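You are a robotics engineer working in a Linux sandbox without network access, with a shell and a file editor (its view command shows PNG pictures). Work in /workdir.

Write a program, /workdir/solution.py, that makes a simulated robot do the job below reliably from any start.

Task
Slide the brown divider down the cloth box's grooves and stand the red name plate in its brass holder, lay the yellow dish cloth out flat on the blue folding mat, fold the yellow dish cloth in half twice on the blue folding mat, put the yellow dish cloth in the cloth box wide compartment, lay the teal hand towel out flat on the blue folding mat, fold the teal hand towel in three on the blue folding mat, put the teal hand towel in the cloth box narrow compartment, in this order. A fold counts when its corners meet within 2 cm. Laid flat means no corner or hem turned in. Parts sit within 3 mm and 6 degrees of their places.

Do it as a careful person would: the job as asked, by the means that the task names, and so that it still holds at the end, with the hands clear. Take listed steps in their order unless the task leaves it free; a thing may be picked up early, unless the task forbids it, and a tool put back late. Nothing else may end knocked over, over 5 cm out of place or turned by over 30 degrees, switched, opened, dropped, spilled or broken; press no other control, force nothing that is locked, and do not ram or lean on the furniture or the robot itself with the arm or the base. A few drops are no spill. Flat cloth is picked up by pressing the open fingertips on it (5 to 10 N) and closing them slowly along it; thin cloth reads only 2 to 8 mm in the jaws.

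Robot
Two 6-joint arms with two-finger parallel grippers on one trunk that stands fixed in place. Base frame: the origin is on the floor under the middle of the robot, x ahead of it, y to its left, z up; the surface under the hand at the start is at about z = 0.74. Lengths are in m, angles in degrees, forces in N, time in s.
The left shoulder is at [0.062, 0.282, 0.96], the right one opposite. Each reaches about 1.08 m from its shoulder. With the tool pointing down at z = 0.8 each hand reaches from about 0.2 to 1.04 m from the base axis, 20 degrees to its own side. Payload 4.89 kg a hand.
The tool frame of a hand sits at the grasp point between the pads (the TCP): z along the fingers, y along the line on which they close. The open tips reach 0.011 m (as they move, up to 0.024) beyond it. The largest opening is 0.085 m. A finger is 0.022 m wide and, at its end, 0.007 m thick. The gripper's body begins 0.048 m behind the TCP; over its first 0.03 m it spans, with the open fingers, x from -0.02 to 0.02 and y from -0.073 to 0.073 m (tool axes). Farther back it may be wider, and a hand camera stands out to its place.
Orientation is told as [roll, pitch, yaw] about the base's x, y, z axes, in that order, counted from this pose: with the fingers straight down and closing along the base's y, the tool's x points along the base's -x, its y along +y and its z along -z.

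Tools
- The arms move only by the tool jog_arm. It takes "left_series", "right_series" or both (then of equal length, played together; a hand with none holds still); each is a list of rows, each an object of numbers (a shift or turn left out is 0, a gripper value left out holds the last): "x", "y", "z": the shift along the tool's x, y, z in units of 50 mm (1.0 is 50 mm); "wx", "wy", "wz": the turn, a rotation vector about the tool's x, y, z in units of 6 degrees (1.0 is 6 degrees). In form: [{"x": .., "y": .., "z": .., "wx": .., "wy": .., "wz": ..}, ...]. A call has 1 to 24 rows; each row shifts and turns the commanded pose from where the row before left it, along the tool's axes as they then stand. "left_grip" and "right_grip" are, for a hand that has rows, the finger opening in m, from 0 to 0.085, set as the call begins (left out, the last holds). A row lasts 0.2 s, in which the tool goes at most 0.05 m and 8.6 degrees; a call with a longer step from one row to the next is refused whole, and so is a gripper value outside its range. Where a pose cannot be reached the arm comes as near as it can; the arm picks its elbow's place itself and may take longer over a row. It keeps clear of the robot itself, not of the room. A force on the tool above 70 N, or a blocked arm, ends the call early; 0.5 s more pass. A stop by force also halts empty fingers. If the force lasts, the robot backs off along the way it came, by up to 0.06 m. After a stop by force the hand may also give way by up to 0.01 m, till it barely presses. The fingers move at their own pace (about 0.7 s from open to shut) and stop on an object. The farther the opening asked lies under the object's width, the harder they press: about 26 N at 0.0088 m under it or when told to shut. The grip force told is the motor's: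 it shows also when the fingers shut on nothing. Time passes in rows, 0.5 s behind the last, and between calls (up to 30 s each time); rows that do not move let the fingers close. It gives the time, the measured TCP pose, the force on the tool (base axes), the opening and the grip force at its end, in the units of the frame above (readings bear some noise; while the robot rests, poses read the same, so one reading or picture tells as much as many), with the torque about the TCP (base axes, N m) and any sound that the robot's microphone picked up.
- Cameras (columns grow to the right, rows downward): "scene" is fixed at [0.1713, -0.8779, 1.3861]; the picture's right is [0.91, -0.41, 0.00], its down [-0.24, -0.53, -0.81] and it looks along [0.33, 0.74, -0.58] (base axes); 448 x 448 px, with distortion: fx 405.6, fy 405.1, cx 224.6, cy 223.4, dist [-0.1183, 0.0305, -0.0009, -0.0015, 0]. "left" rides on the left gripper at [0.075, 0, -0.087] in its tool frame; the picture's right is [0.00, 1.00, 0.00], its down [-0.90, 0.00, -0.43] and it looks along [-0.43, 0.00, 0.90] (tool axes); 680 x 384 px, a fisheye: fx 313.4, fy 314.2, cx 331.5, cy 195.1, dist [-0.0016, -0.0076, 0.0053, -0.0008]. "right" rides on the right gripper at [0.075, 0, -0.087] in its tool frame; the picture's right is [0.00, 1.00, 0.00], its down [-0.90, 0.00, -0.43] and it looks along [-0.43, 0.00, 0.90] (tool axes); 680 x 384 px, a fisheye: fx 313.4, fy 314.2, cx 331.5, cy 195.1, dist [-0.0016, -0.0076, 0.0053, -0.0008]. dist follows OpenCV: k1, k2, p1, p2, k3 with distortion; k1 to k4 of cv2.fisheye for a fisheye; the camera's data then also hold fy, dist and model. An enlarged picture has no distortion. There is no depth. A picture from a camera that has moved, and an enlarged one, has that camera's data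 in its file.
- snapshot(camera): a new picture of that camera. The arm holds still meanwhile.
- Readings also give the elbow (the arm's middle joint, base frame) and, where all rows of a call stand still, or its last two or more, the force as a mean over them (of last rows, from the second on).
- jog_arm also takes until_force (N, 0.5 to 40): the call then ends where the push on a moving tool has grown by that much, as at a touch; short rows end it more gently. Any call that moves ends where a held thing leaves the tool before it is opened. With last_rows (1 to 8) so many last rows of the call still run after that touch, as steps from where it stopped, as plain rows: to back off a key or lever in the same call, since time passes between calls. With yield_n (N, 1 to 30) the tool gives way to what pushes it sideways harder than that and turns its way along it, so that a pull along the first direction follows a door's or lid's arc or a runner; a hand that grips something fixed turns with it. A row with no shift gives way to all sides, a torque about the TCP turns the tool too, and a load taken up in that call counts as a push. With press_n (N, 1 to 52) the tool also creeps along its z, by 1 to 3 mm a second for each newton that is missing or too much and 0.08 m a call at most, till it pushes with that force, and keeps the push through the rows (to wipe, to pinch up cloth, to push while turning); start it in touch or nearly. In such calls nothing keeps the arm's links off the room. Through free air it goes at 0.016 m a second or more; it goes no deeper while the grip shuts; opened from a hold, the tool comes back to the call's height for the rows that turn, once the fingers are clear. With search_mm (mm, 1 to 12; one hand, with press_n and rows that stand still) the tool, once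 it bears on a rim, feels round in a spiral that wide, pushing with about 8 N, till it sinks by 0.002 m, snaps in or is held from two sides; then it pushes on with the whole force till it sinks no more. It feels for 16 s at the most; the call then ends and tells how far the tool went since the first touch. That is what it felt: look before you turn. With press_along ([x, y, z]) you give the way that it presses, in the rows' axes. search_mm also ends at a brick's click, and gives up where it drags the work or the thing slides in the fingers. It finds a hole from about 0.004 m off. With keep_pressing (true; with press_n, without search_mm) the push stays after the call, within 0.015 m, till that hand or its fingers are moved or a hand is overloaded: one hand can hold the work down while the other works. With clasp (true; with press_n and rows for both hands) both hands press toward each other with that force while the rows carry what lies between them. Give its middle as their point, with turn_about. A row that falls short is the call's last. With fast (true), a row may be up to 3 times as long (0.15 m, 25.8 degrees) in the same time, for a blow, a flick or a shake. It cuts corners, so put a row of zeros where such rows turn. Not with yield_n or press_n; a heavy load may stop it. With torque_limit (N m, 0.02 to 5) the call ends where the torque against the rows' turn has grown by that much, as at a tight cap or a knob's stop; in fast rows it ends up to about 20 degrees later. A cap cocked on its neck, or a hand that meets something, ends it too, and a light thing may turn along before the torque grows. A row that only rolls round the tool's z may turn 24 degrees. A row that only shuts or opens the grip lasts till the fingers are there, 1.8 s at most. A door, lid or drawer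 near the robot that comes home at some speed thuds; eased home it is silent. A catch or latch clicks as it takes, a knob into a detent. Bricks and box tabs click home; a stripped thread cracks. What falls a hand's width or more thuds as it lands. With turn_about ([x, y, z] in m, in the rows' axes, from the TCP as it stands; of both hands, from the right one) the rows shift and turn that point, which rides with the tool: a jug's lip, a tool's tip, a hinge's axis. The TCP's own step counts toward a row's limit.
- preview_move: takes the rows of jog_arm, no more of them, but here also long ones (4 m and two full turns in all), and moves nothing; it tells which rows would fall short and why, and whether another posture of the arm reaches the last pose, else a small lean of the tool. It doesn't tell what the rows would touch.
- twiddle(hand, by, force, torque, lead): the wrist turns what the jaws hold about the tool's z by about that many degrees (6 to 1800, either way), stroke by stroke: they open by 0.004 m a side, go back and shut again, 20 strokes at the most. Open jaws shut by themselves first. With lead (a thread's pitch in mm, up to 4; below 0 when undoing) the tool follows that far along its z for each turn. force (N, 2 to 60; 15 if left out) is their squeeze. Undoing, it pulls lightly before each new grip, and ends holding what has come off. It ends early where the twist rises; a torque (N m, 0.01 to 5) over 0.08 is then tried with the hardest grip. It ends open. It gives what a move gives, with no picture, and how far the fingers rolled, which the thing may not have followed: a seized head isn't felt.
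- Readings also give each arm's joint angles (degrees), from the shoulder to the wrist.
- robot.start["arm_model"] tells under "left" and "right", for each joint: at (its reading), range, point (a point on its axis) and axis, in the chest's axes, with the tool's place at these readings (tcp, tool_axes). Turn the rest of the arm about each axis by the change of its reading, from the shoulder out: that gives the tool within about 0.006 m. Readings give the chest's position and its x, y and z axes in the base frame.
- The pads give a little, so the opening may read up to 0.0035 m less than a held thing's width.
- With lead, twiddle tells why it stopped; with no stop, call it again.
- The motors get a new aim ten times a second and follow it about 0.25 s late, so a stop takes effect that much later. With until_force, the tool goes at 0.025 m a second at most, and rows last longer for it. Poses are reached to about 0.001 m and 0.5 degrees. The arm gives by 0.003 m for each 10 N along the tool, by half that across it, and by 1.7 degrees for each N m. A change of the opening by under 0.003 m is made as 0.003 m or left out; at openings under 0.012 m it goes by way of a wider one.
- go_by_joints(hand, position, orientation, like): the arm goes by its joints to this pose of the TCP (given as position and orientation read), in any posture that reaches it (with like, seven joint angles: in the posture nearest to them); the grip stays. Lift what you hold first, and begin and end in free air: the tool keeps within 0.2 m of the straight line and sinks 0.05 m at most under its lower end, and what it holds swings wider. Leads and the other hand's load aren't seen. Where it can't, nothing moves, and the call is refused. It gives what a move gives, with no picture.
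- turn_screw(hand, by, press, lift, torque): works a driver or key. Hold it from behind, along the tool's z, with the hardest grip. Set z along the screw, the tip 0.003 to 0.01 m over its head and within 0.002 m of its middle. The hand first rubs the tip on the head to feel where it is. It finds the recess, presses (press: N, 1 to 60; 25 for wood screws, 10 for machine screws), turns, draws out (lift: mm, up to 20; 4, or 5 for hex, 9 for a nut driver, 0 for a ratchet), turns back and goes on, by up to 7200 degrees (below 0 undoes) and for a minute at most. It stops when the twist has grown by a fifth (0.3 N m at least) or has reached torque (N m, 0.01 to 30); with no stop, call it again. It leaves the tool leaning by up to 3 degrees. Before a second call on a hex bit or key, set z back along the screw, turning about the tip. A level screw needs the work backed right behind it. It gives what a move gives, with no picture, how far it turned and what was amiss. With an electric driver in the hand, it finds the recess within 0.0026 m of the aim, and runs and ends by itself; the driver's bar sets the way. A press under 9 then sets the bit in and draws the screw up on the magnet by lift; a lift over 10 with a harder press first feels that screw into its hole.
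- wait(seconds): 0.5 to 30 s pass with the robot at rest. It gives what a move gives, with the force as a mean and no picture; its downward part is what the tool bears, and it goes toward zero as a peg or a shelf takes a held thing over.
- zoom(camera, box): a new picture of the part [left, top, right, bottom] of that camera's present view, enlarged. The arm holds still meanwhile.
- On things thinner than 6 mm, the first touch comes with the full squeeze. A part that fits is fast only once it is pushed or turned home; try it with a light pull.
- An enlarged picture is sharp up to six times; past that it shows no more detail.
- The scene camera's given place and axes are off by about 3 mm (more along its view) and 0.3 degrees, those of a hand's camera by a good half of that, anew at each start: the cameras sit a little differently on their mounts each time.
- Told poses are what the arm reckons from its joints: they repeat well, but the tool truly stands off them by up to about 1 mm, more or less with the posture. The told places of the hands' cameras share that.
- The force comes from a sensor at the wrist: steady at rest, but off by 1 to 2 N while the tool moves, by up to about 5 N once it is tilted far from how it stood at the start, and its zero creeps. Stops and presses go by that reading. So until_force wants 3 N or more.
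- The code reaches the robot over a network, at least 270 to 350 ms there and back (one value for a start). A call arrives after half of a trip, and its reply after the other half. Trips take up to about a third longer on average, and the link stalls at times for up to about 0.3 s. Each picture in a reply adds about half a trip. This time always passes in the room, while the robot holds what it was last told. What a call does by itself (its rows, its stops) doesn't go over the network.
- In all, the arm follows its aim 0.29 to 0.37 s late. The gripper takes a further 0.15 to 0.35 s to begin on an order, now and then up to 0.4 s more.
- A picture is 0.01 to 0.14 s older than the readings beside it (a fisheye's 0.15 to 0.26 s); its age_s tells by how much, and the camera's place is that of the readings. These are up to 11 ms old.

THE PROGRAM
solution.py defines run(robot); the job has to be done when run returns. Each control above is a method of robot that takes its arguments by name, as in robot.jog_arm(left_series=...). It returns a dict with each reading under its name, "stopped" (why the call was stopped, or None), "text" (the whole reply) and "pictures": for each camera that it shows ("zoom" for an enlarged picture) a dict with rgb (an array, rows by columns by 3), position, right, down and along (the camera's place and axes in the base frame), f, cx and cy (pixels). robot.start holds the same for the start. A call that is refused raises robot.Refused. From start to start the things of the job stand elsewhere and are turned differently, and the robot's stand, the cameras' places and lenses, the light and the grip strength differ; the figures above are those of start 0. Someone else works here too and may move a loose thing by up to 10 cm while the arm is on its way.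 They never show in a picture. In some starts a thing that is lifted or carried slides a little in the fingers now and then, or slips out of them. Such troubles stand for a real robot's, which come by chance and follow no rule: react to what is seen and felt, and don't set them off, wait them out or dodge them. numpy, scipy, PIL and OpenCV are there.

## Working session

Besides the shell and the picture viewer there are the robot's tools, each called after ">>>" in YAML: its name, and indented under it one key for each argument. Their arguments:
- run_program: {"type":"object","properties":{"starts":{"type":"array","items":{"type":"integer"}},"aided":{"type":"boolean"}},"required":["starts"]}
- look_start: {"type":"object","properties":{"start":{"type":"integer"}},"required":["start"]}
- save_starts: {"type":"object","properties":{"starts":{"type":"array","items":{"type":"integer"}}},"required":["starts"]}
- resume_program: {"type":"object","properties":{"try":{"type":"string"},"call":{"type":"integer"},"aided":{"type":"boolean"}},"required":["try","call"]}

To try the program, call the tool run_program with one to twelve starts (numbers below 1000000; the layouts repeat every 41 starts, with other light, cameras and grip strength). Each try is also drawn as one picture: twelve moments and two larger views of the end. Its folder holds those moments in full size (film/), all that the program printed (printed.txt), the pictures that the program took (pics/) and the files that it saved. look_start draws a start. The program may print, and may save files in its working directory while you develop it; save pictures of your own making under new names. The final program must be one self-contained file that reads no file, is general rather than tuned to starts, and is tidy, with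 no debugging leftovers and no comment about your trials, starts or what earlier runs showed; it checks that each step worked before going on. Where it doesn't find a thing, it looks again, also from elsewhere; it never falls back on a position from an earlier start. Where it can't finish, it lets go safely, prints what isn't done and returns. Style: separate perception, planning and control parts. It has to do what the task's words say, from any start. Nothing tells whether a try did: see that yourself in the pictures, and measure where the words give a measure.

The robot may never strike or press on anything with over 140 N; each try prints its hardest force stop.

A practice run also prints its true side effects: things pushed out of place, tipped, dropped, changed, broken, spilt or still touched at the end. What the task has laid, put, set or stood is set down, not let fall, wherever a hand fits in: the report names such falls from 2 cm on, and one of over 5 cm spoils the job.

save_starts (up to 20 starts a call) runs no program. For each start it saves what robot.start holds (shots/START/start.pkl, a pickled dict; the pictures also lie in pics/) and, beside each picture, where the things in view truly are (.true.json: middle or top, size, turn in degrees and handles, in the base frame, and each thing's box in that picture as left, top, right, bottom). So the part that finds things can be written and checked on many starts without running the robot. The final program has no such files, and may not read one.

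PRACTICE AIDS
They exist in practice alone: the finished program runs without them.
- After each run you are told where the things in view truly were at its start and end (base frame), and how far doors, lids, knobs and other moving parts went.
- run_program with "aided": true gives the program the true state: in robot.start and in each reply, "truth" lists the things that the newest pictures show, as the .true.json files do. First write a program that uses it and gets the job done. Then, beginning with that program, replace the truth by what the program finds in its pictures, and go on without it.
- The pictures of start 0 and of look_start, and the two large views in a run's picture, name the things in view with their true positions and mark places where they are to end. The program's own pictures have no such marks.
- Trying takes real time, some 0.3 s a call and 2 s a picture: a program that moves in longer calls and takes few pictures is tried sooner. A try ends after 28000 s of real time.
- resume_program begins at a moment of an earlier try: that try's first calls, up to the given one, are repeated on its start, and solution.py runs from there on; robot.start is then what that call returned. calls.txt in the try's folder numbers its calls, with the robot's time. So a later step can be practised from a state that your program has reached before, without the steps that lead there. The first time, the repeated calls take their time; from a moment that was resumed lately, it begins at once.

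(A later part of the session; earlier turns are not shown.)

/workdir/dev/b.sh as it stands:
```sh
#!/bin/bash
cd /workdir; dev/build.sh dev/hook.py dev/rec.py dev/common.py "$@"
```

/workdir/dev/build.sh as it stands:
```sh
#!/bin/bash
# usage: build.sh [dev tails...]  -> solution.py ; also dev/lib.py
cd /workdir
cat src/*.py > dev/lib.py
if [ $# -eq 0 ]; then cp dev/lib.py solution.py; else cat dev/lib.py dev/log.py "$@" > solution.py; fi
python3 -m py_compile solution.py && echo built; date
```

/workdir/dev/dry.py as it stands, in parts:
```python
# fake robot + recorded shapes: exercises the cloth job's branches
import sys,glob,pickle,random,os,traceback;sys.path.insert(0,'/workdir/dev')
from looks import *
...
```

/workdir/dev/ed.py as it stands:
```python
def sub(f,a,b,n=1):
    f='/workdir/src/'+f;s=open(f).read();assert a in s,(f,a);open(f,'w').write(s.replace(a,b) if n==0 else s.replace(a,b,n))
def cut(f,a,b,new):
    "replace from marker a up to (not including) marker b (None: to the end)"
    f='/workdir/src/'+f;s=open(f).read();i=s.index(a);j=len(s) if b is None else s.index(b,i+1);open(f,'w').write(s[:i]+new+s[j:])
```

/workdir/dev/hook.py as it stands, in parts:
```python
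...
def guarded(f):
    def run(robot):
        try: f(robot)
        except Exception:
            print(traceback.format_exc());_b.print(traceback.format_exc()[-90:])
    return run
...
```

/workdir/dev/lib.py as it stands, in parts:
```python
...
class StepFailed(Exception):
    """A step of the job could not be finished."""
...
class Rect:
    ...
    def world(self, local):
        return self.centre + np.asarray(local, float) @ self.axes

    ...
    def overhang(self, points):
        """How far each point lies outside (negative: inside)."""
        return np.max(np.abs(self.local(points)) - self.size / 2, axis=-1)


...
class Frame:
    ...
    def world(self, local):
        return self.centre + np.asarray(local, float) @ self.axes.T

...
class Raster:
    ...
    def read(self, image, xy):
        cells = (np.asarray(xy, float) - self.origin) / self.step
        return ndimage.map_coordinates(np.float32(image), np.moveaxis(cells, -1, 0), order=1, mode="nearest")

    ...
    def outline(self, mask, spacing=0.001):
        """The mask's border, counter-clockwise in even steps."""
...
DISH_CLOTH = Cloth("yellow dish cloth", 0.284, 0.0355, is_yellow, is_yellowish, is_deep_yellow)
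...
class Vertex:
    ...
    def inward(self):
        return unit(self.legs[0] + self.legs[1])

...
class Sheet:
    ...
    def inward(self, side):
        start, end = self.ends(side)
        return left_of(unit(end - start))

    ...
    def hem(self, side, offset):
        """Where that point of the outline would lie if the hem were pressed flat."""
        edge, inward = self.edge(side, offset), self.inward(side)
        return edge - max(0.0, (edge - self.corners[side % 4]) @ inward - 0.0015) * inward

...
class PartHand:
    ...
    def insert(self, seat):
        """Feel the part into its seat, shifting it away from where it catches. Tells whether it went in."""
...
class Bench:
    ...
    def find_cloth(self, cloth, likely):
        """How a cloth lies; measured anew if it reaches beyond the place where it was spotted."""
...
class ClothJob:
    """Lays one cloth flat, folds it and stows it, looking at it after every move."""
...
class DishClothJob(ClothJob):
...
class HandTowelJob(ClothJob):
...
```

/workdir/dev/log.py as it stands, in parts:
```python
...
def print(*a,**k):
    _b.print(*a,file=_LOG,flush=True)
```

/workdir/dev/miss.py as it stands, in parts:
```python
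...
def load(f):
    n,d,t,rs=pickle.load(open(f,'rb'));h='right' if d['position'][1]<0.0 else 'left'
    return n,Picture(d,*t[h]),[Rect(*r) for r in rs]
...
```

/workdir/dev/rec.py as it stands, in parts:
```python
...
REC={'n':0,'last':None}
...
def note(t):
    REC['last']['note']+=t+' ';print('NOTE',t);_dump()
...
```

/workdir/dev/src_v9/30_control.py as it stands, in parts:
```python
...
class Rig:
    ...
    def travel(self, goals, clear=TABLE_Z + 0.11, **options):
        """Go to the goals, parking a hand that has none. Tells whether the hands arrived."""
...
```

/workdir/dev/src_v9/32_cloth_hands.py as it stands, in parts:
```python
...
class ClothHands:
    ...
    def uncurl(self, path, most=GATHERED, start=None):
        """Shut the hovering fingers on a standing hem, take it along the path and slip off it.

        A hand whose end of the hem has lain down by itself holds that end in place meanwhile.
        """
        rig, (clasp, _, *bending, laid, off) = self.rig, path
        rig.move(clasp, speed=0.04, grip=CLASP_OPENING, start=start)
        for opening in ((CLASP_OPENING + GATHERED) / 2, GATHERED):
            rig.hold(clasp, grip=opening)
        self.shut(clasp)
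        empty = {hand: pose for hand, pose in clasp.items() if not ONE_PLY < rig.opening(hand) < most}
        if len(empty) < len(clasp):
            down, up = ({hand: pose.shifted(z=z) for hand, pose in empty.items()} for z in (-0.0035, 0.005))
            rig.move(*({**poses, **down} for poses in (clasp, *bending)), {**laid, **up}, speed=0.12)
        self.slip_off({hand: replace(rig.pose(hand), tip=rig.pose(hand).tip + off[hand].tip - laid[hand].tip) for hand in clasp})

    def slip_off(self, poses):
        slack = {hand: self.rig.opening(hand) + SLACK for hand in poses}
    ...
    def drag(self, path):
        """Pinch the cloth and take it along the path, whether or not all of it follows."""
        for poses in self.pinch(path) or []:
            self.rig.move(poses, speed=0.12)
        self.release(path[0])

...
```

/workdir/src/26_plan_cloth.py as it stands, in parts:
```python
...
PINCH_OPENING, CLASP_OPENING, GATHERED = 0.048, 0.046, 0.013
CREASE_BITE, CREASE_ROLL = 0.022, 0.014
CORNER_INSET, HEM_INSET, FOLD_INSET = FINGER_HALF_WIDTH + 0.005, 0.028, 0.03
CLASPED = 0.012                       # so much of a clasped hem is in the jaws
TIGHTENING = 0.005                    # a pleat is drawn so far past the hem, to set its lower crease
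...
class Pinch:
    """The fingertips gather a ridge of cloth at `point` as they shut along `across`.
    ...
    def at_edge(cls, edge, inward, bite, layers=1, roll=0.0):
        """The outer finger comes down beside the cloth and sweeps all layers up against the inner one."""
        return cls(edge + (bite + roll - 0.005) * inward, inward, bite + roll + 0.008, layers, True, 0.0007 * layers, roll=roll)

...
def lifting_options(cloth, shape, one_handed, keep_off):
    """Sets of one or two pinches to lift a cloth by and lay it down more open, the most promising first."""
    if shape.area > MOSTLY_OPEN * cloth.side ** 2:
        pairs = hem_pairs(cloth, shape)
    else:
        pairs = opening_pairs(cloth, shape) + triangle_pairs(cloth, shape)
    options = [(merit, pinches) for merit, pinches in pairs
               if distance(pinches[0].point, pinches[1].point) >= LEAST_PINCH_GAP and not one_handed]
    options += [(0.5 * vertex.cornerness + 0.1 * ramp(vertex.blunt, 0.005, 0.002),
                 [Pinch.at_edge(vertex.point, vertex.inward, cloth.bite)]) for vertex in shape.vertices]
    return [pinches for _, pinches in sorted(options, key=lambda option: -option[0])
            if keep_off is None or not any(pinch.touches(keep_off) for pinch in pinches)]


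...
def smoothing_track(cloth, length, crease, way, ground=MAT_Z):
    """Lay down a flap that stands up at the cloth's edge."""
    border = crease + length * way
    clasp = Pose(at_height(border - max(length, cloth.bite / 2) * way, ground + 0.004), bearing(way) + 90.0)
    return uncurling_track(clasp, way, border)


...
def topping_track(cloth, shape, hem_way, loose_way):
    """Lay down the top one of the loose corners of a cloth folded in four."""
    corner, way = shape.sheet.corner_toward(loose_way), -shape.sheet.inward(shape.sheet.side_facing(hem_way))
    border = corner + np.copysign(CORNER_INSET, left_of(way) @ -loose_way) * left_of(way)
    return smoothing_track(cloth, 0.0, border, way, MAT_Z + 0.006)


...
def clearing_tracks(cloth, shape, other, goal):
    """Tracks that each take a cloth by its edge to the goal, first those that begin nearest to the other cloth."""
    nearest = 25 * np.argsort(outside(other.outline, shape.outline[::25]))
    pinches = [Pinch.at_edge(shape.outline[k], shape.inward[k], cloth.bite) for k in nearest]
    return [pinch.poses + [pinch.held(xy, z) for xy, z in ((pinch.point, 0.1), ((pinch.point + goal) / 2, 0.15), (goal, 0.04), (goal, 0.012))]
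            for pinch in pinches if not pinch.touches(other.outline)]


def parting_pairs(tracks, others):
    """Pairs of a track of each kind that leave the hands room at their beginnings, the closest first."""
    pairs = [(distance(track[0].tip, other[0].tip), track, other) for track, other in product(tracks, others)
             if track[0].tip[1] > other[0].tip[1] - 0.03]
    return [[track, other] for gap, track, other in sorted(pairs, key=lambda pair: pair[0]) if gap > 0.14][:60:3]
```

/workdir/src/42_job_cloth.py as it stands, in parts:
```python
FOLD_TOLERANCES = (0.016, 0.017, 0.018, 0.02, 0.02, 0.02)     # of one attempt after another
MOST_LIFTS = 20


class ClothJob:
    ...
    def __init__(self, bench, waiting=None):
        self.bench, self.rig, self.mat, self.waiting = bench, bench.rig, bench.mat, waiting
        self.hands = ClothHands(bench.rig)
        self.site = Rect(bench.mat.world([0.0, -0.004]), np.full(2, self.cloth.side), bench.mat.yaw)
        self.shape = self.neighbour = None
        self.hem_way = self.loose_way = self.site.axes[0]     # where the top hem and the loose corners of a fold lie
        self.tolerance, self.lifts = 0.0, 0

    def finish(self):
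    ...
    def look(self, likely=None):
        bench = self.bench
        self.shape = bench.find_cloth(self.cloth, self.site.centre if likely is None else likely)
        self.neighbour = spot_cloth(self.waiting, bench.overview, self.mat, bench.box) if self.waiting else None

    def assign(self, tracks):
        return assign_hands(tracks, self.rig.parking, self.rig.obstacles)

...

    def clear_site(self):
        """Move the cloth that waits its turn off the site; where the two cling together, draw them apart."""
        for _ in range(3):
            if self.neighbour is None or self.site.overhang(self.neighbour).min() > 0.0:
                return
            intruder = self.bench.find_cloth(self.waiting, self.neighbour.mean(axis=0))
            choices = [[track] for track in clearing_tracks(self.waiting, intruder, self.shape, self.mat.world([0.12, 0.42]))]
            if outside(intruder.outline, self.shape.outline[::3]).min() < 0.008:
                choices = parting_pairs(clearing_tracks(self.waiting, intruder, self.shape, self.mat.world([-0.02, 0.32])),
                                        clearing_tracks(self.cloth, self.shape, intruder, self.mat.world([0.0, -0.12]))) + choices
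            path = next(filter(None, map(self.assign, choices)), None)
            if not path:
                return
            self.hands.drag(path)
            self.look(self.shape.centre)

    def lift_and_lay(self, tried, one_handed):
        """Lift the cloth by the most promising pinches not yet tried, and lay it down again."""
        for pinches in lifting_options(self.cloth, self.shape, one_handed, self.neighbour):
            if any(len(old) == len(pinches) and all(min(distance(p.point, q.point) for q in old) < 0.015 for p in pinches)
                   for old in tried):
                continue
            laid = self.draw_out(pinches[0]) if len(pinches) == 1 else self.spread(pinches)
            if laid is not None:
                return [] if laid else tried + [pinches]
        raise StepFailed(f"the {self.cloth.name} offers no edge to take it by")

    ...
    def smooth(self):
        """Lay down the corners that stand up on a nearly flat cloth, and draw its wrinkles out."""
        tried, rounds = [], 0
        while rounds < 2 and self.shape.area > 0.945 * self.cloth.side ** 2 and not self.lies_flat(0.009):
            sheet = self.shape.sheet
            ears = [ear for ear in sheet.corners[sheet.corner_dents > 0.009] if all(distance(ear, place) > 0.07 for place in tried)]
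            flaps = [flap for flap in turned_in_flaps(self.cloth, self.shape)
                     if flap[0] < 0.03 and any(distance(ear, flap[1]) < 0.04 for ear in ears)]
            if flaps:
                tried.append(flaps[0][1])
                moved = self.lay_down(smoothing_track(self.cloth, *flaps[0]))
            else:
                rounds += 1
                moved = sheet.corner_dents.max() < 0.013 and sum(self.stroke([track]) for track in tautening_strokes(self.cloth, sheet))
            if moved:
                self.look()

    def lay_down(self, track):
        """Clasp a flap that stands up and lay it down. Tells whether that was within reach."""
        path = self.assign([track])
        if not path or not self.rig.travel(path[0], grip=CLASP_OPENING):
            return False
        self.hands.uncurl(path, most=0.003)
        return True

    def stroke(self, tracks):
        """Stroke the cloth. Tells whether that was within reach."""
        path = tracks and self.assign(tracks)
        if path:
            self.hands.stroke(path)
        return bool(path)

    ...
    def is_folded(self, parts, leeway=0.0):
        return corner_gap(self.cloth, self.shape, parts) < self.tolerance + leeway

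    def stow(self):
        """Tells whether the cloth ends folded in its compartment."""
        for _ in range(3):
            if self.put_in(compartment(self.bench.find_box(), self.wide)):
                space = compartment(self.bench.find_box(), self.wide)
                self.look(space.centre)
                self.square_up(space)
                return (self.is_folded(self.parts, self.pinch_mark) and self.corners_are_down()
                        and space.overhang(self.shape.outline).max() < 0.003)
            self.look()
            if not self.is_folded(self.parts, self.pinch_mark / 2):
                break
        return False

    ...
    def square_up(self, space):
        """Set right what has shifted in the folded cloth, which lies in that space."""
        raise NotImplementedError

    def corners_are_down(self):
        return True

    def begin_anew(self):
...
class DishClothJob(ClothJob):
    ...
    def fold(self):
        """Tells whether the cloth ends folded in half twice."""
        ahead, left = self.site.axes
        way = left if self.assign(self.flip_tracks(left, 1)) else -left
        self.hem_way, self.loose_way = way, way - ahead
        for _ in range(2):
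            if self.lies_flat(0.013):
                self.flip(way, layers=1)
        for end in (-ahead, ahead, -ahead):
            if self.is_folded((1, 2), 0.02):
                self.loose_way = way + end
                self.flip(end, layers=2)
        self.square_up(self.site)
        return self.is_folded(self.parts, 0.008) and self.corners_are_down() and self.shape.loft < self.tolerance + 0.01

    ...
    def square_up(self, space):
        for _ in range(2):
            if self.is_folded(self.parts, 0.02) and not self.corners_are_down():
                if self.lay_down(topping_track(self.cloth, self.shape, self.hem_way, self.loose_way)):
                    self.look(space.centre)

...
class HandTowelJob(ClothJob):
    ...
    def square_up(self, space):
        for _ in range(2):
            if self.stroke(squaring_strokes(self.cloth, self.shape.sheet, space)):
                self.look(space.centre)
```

```bash
cd /workdir && cp -r src dev/src_v10 && cat > /tmp/e.py <<'EOF'
import sys;sys.path.insert(0,'/workdir/dev')
from ed import *
f='26_plan_cloth.py'
sub(f,"0.028, 0.03\n","0.028, 0.062\n")
s=open('/workdir/src/'+f).read()
s=s[:s.index("\n\ndef parting_pairs")]
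open('/workdir/src/'+f,'w').write(s.rstrip('\n')+'\n')
sub(f,"""for vertex in shape.vertices]
    return [pinches for _, pinches""","""for vertex in shape.vertices]
    options += [(0.0, [Pinch.at_edge(edge, inward, cloth.bite)]) for edge, inward in zip(shape.outline[::50], shape.inward[::50])]
    return [pinches for _, pinches""")
f='32_cloth_hands.py'
sub(f,'''        """Shut the hovering fingers on a standing hem, take it along the path and slip off it.

        A hand whose end of the hem has lain down by itself holds that end in place meanwhile.
''','''        """Shut the hovering fingers on a standing hem, take it along the path and slip off it.

        A hand whose end of the hem has lain down by itself holds that end in place meanwhile.
        Tells whether any hand got hold of the hem.
''')
sub(f,"""laid[hand].tip) for hand in clasp})
""","""laid[hand].tip) for hand in clasp})
        return len(empty) < len(clasp)
""")
f='42_job_cloth.py'
sub(f,"MOST_LIFTS = 20\n","MOST_LIFTS, MOST_CLEARINGS = 20, 6\n")
sub(f,"self.tolerance, self.lifts = 0.0, 0\n","self.tolerance, self.lifts, self.clearings = 0.0, 0, 0\n")
cut(f,"    def clear_site(self):","    def lift_and_lay(",'''    def clear_site(self):
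        """Move the cloth that waits its turn off the site."""
        for _ in range(2):
            if self.neighbour is None or self.site.overhang(self.neighbour).min() > 0.0:
                return
            if self.clearings == MOST_CLEARINGS:
                raise StepFailed(f"the {self.waiting.name} does not come free of the {self.cloth.name}")
            intruder = self.bench.find_cloth(self.waiting, self.neighbour.mean(axis=0))
            tracks = clearing_tracks(self.waiting, intruder, self.shape, self.mat.world([0.12, 0.42]))
            path = next(filter(None, (self.assign([track]) for track in tracks)), None)
            if not path:
                return
            self.hands.drag(path)
            self.clearings += 1
            self.look(self.shape.centre)

''')
sub(f,"moved = self.lay_down(smoothing_track(self.cloth, *flaps[0]))","moved = self.lay_down(smoothing_track(self.cloth, *flaps[0])) is not None")
cut(f,"    def lay_down(self, track):","    def stroke(self, tracks):",'''    def lay_down(self, track):
        """Clasp a flap that stands up and lay it down. Tells whether the flap alone was clasped; None if out of reach."""
        path = self.assign([track])
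        if not path or not self.rig.travel(path[0], grip=CLASP_OPENING):
            return None
        return self.hands.uncurl(path, most=0.003)

''')
sub(f,"""                self.square_up(space)
                return (self.is_folded(self.parts, self.pinch_mark) and self.corners_are_down()
""","""                return (self.square_up(space) and self.is_folded(self.parts, self.pinch_mark)
""")
sub(f,'''which lies in that space."""
        raise NotImplementedError

    def corners_are_down(self):
        return True
''','''which lies in that space. Tells whether its corners are down."""
        raise NotImplementedError
''')
sub(f,"""        self.square_up(self.site)
        return self.is_folded(self.parts, 0.008) and self.corners_are_down() and self.shape.loft""","""        return self.square_up(self.site) and self.is_folded(self.parts, 0.008) and self.shape.loft""")
sub(f,"""        for _ in range(2):
            if self.is_folded(self.parts, 0.02) and not self.corners_are_down():
                if self.lay_down(topping_track(self.cloth, self.shape, self.hem_way, self.loose_way)):
                    self.look(space.centre)
""","""        down = self.corners_are_down()
        for _ in range(2):
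            if self.is_folded(self.parts, 0.02) and not down:
                laid = self.lay_down(topping_track(self.cloth, self.shape, self.hem_way, self.loose_way))
                self.look(space.centre)
                down = bool(laid) and self.corners_are_down()
        return down
""")
sub(f,"""self.shape.sheet, space)):
                self.look(space.centre)
""","""self.shape.sheet, space)):
                self.look(space.centre)
        return True
""")
EOF
python3 /tmp/e.py && dev/build.sh && diff -r dev/src_v10 src | grep -c . ; grep -n "def lift_and_lay" -B3 -A3 src/42_job_cloth.py; grep -n "def stroke(self, tracks" -B3 -A2 src/42_job_cloth.py; tail -3 src/26_plan_cloth.py; head -5 src/30_control.py; python3 dev/dry.py 2 | head -5; python3 -c "
import json,glob
f=sorted(glob.glob('shots/0/pics/*scene.true.json'))[0]
for t in json.load(open(f)) if isinstance(json.load(open(f)),list) else json.load(open(f)).values(): print(str(t)[:400])"
```

```text
built
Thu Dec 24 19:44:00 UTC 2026
96
89-            self.clearings += 1
90-            self.look(self.shape.centre)
91-
92:    def lift_and_lay(self, tried, one_handed):
93-        """Lift the cloth by the most promising pinches not yet tried, and lay it down again."""
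94-        for pinches in lifting_options(self.cloth, self.shape, one_handed, self.neighbour):
95-            if any(len(old) == len(pinches) and all(min(distance(p.point, q.point) for q in old) < 0.015 for p in pinches)
140-            return None
141-        return self.hands.uncurl(path, most=0.003)
142-
143:    def stroke(self, tracks):
144-        """Stroke the cloth. Tells whether that was within reach."""
145-        path = tracks and self.assign(tracks)
    pinches = [Pinch.at_edge(shape.outline[k], shape.inward[k], cloth.bite) for k in nearest]
    return [pinch.poses + [pinch.held(xy, z) for xy, z in ((pinch.point, 0.1), ((pinch.point + goal) / 2, 0.15), (goal, 0.04), (goal, 0.012))]
            for pinch in pinches if not pinch.touches(other.outline)]

# =============================================================================
# Control
# =============================================================================

072_start22 0 done 88
072_start22 1 done 600
072_start63 0 the yellow dish cloth does not lie flat 439
072_start63 1 the yellow dish cloth does not lie neatly folded in its compartment 598
072_start16 0 done 55
0.0
[{'name': 'brown divider', 'centre': [0.751, -0.1, 0.768], 'size': [0.282, 0.006, 0.045], 'yaw': -98.0, 'tilt': 0, 'foot_top_z': [0.746, 0.791], 'box': [280, 175, 325, 242]}, {'name': 'red name plate', 'centre': [0.81, -0.108, 0.781], 'size': [0.06, 0.006, 0.07], 'yaw': -98.0, 'tilt': 0, 'foot_top_z': [0.746, 0.816], 'box': [313, 183, 327, 213]}, {'name': 'yellow dish cloth', 'centre': [0.49, 0.26
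```

```bash
cd /workdir && timeout 200 python3 dev/feas6.py 2>&1 | tail -22 | cut -c1-220; cat > dev/full2.py <<'EOF'

# whole job with logging; no new lift after a clock limit
_ll=ClothJob.lift_and_lay
def _ll2(self,*a,**k):
    if self.rig.readings['clock']>(1650 if self.cloth is DISH_CLOTH else 2000): raise StepFailed('time')
    return _ll(self,*a,**k)
ClothJob.lift_and_lay=_ll2
def _verdict(f,t):
    def g(self,*a):
        r=f(self,*a);note(t+('OK' if r else 'BAD'));_b.print(self.cloth.name[0],t,bool(r),round(self.rig.readings['clock']));return r
    return g
DishClothJob.fold=_verdict(DishClothJob.fold,'fold');HandTowelJob.fold=_verdict(HandTowelJob.fold,'fold');ClothJob.stow=_verdict(ClothJob.stow,'stow')
_pp=print
def print(*a,**k):
    _pp(*a)
    if str(a[0]).startswith(('Done','Stopped','The hands')): _b.print(*a,round(REC['rig'].readings['clock']))
run=guarded(run)
EOF
dev/b.sh dev/full2.py
```

```text
Traceback (most recent call last):
  File "/workdir/dev/feas6.py", line 22, in <module>
    'UH',rep(hanging_tracks(DISH_CLOTH,opening_pinches(DISH_CLOTH,h.sheet,A([-1,1])),Rect(c,A([.284,.284]),0.)),mat,ob))
                                       ~~~~~~~~~~~~~~~^^^^^^^^^^^^^^^^^^^^^^^^^^^^^^
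TypeError: opening_pinches() missing 1 required positional argument: 'loose_way'
built
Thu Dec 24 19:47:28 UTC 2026
```

```bash
cd /workdir && cat dev/feas6.py; sed -i "s/^ *'UH',.*$/    )/" dev/feas6.py; timeout 200 python3 dev/feas6.py 2>&1 | tail -22 | cut -c1-220
```

```text
import sys;sys.path.insert(0,'/workdir/dev')
from lib import *
class S:
    def __init__(s,r):
        c=r.corners();s.outline=np.concatenate([np.linspace(a,b,200)[:-1] for a,b in zip(c,np.roll(c,-1,0))]);s.sheet=Sheet(s.outline)
    def height_near(s,xy): return 0.003
M=[(.52,-.13),(.52,-.08),(.52,.02),(.57,-.13),(.57,.07),(.62,-.13),(.67,-.13),(.67,.02)]
def rep(tr,mat,ob):
    p=assign_hands(tr,{h:parking_pose(h,mat) for h in HANDS},ob)
    if p is None: return 'NONE'
    return ''.join(h[0] for h in p[0])+'%d/%d'%(max(distance(p[0][h].lean,t[0].lean) for h,t in zip(p[0],tr)),max(distance(q[h].lean,t[k].lean) for k,q in enumerate(p) for h,t in zip(p[0],tr)))
for m in M:
  for yaw in (-3,3):
    mat=Rect(np.array(m),MAT_SIZE,0.);box=Rect(mat.world([0.0075,-0.35]),BOX_SIZE,0.)
    ob=room_obstacles(mat)+box_obstacles(box,[DIVIDER,NAME_PLATE]);c=mat.world([0,-0.004])
    R=lambda o,s:S(Rect(c+np.array(o),np.array(s),yaw))
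    f=R([0,0],[.284,.284]);h=R([0,.071],[.284,.142]);q=R([-.071,.071],[.142,.142]);t=R([0,0],[.245,.245]);z=R([-.083,0],[.079,.245])
    q2=R([.071,.071],[.142,.142]);W=compartment(box,True);qb=S(Rect(W.world([0,-0.02]),np.array([.142,.142]),yaw));A=np.array
    print(m,yaw,'F1',rep(flipping(DISH_CLOTH,f,f.sheet.side_facing([0,-1]),1,A([-1,1])),mat,ob),'F2',rep(flipping(DISH_CLOTH,h,h.sheet.side_facing([1,0]),2,A([-1,1])),mat,ob),rep(flipping(DISH_CLOTH,h,h.sheet.side_facing([-1,0]),2,A([1,1])),mat,ob),
      'SY',rep(drawing_in(q.sheet,q.sheet.side_facing([1,0]),W),mat,ob),rep(drawing_in(q2.sheet,q2.sheet.side_facing([-1,0]),W),mat,ob),
      'TOP',*[rep([topping_track(DISH_CLOTH,s,A(l),A(fa))],mat,ob) for s,l,fa in ((q,[-1,1],[-1,0]),(q2,[1,1],[1,0]),(qb,[1,1],[0,1]),(qb,[-1,1],[0,1]))],
      'UH',rep(hanging_tracks(DISH_CLOTH,opening_pinches(DISH_CLOTH,h.sheet,A([-1,1])),Rect(c,A([.284,.284]),0.)),mat,ob))
(0.52, -0.13) -3 F1 lr6/6 F2 l0/0 l0/0 SY r0/0 r0/0 TOP l0/0 l0/0 r0/0 NONE
(0.52, -0.13) 3 F1 lr6/6 F2 l0/0 l0/0 SY r0/0 r0/0 TOP l0/0 l0/0 NONE r0/0
(0.52, -0.08) -3 F1 lr6/6 F2 l0/0 l0/0 SY r0/0 r0/0 TOP l0/0 l0/0 r0/0 NONE
(0.52, -0.08) 3 F1 lr6/6 F2 l0/0 l0/0 SY r0/0 r0/0 TOP l0/0 l0/0 NONE r0/0
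(0.52, 0.02) -3 F1 lr6/6 F2 l0/0 l0/0 SY r0/0 r0/0 TOP l0/0 l0/0 r0/0 NONE
(0.52, 0.02) 3 F1 lr6/6 F2 l0/0 l0/0 SY r0/0 r0/0 TOP l0/0 l0/0 NONE r0/0
(0.57, -0.13) -3 F1 rl6/6 F2 l0/0 r0/0 SY r0/0 r0/0 TOP l0/0 l0/0 r0/0 NONE
(0.57, -0.13) 3 F1 rl6/6 F2 l0/0 l0/0 SY r0/0 r0/0 TOP l0/0 r0/0 NONE r0/0
(0.57, 0.07) -3 F1 rl6/6 F2 l0/0 l0/0 SY r0/0 r0/0 TOP l0/0 l0/0 r0/0 NONE
(0.57, 0.07) 3 F1 rl6/6 F2 l0/0 l0/0 SY r0/0 r0/0 TOP l0/0 l0/0 NONE r0/0
(0.62, -0.13) -3 F1 lr6/6 F2 l0/0 r0/0 SY r0/0 r0/0 TOP l0/0 l0/0 r0/0 NONE
(0.62, -0.13) 3 F1 lr6/6 F2 l0/0 r0/1 SY r0/0 r0/0 TOP l0/0 r0/0 NONE r0/0
(0.67, -0.13) -3 F1 lr6/6 F2 l0/0 r0/9 SY r0/0 r0/0 TOP l0/0 l0/0 r0/0 NONE
(0.67, -0.13) 3 F1 lr6/6 F2 l0/0 r0/10 SY r0/0 r0/0 TOP l0/0 r0/5 NONE r0/0
(0.67, 0.02) -3 F1 rl6/6 F2 l0/0 l0/5 SY r0/0 r0/0 TOP l0/0 l0/0 r0/0 NONE
(0.67, 0.02) 3 F1 rl5/5 F2 l0/0 l0/4 SY r0/0 r0/0 TOP l0/0 l0/10 NONE r0/0
```

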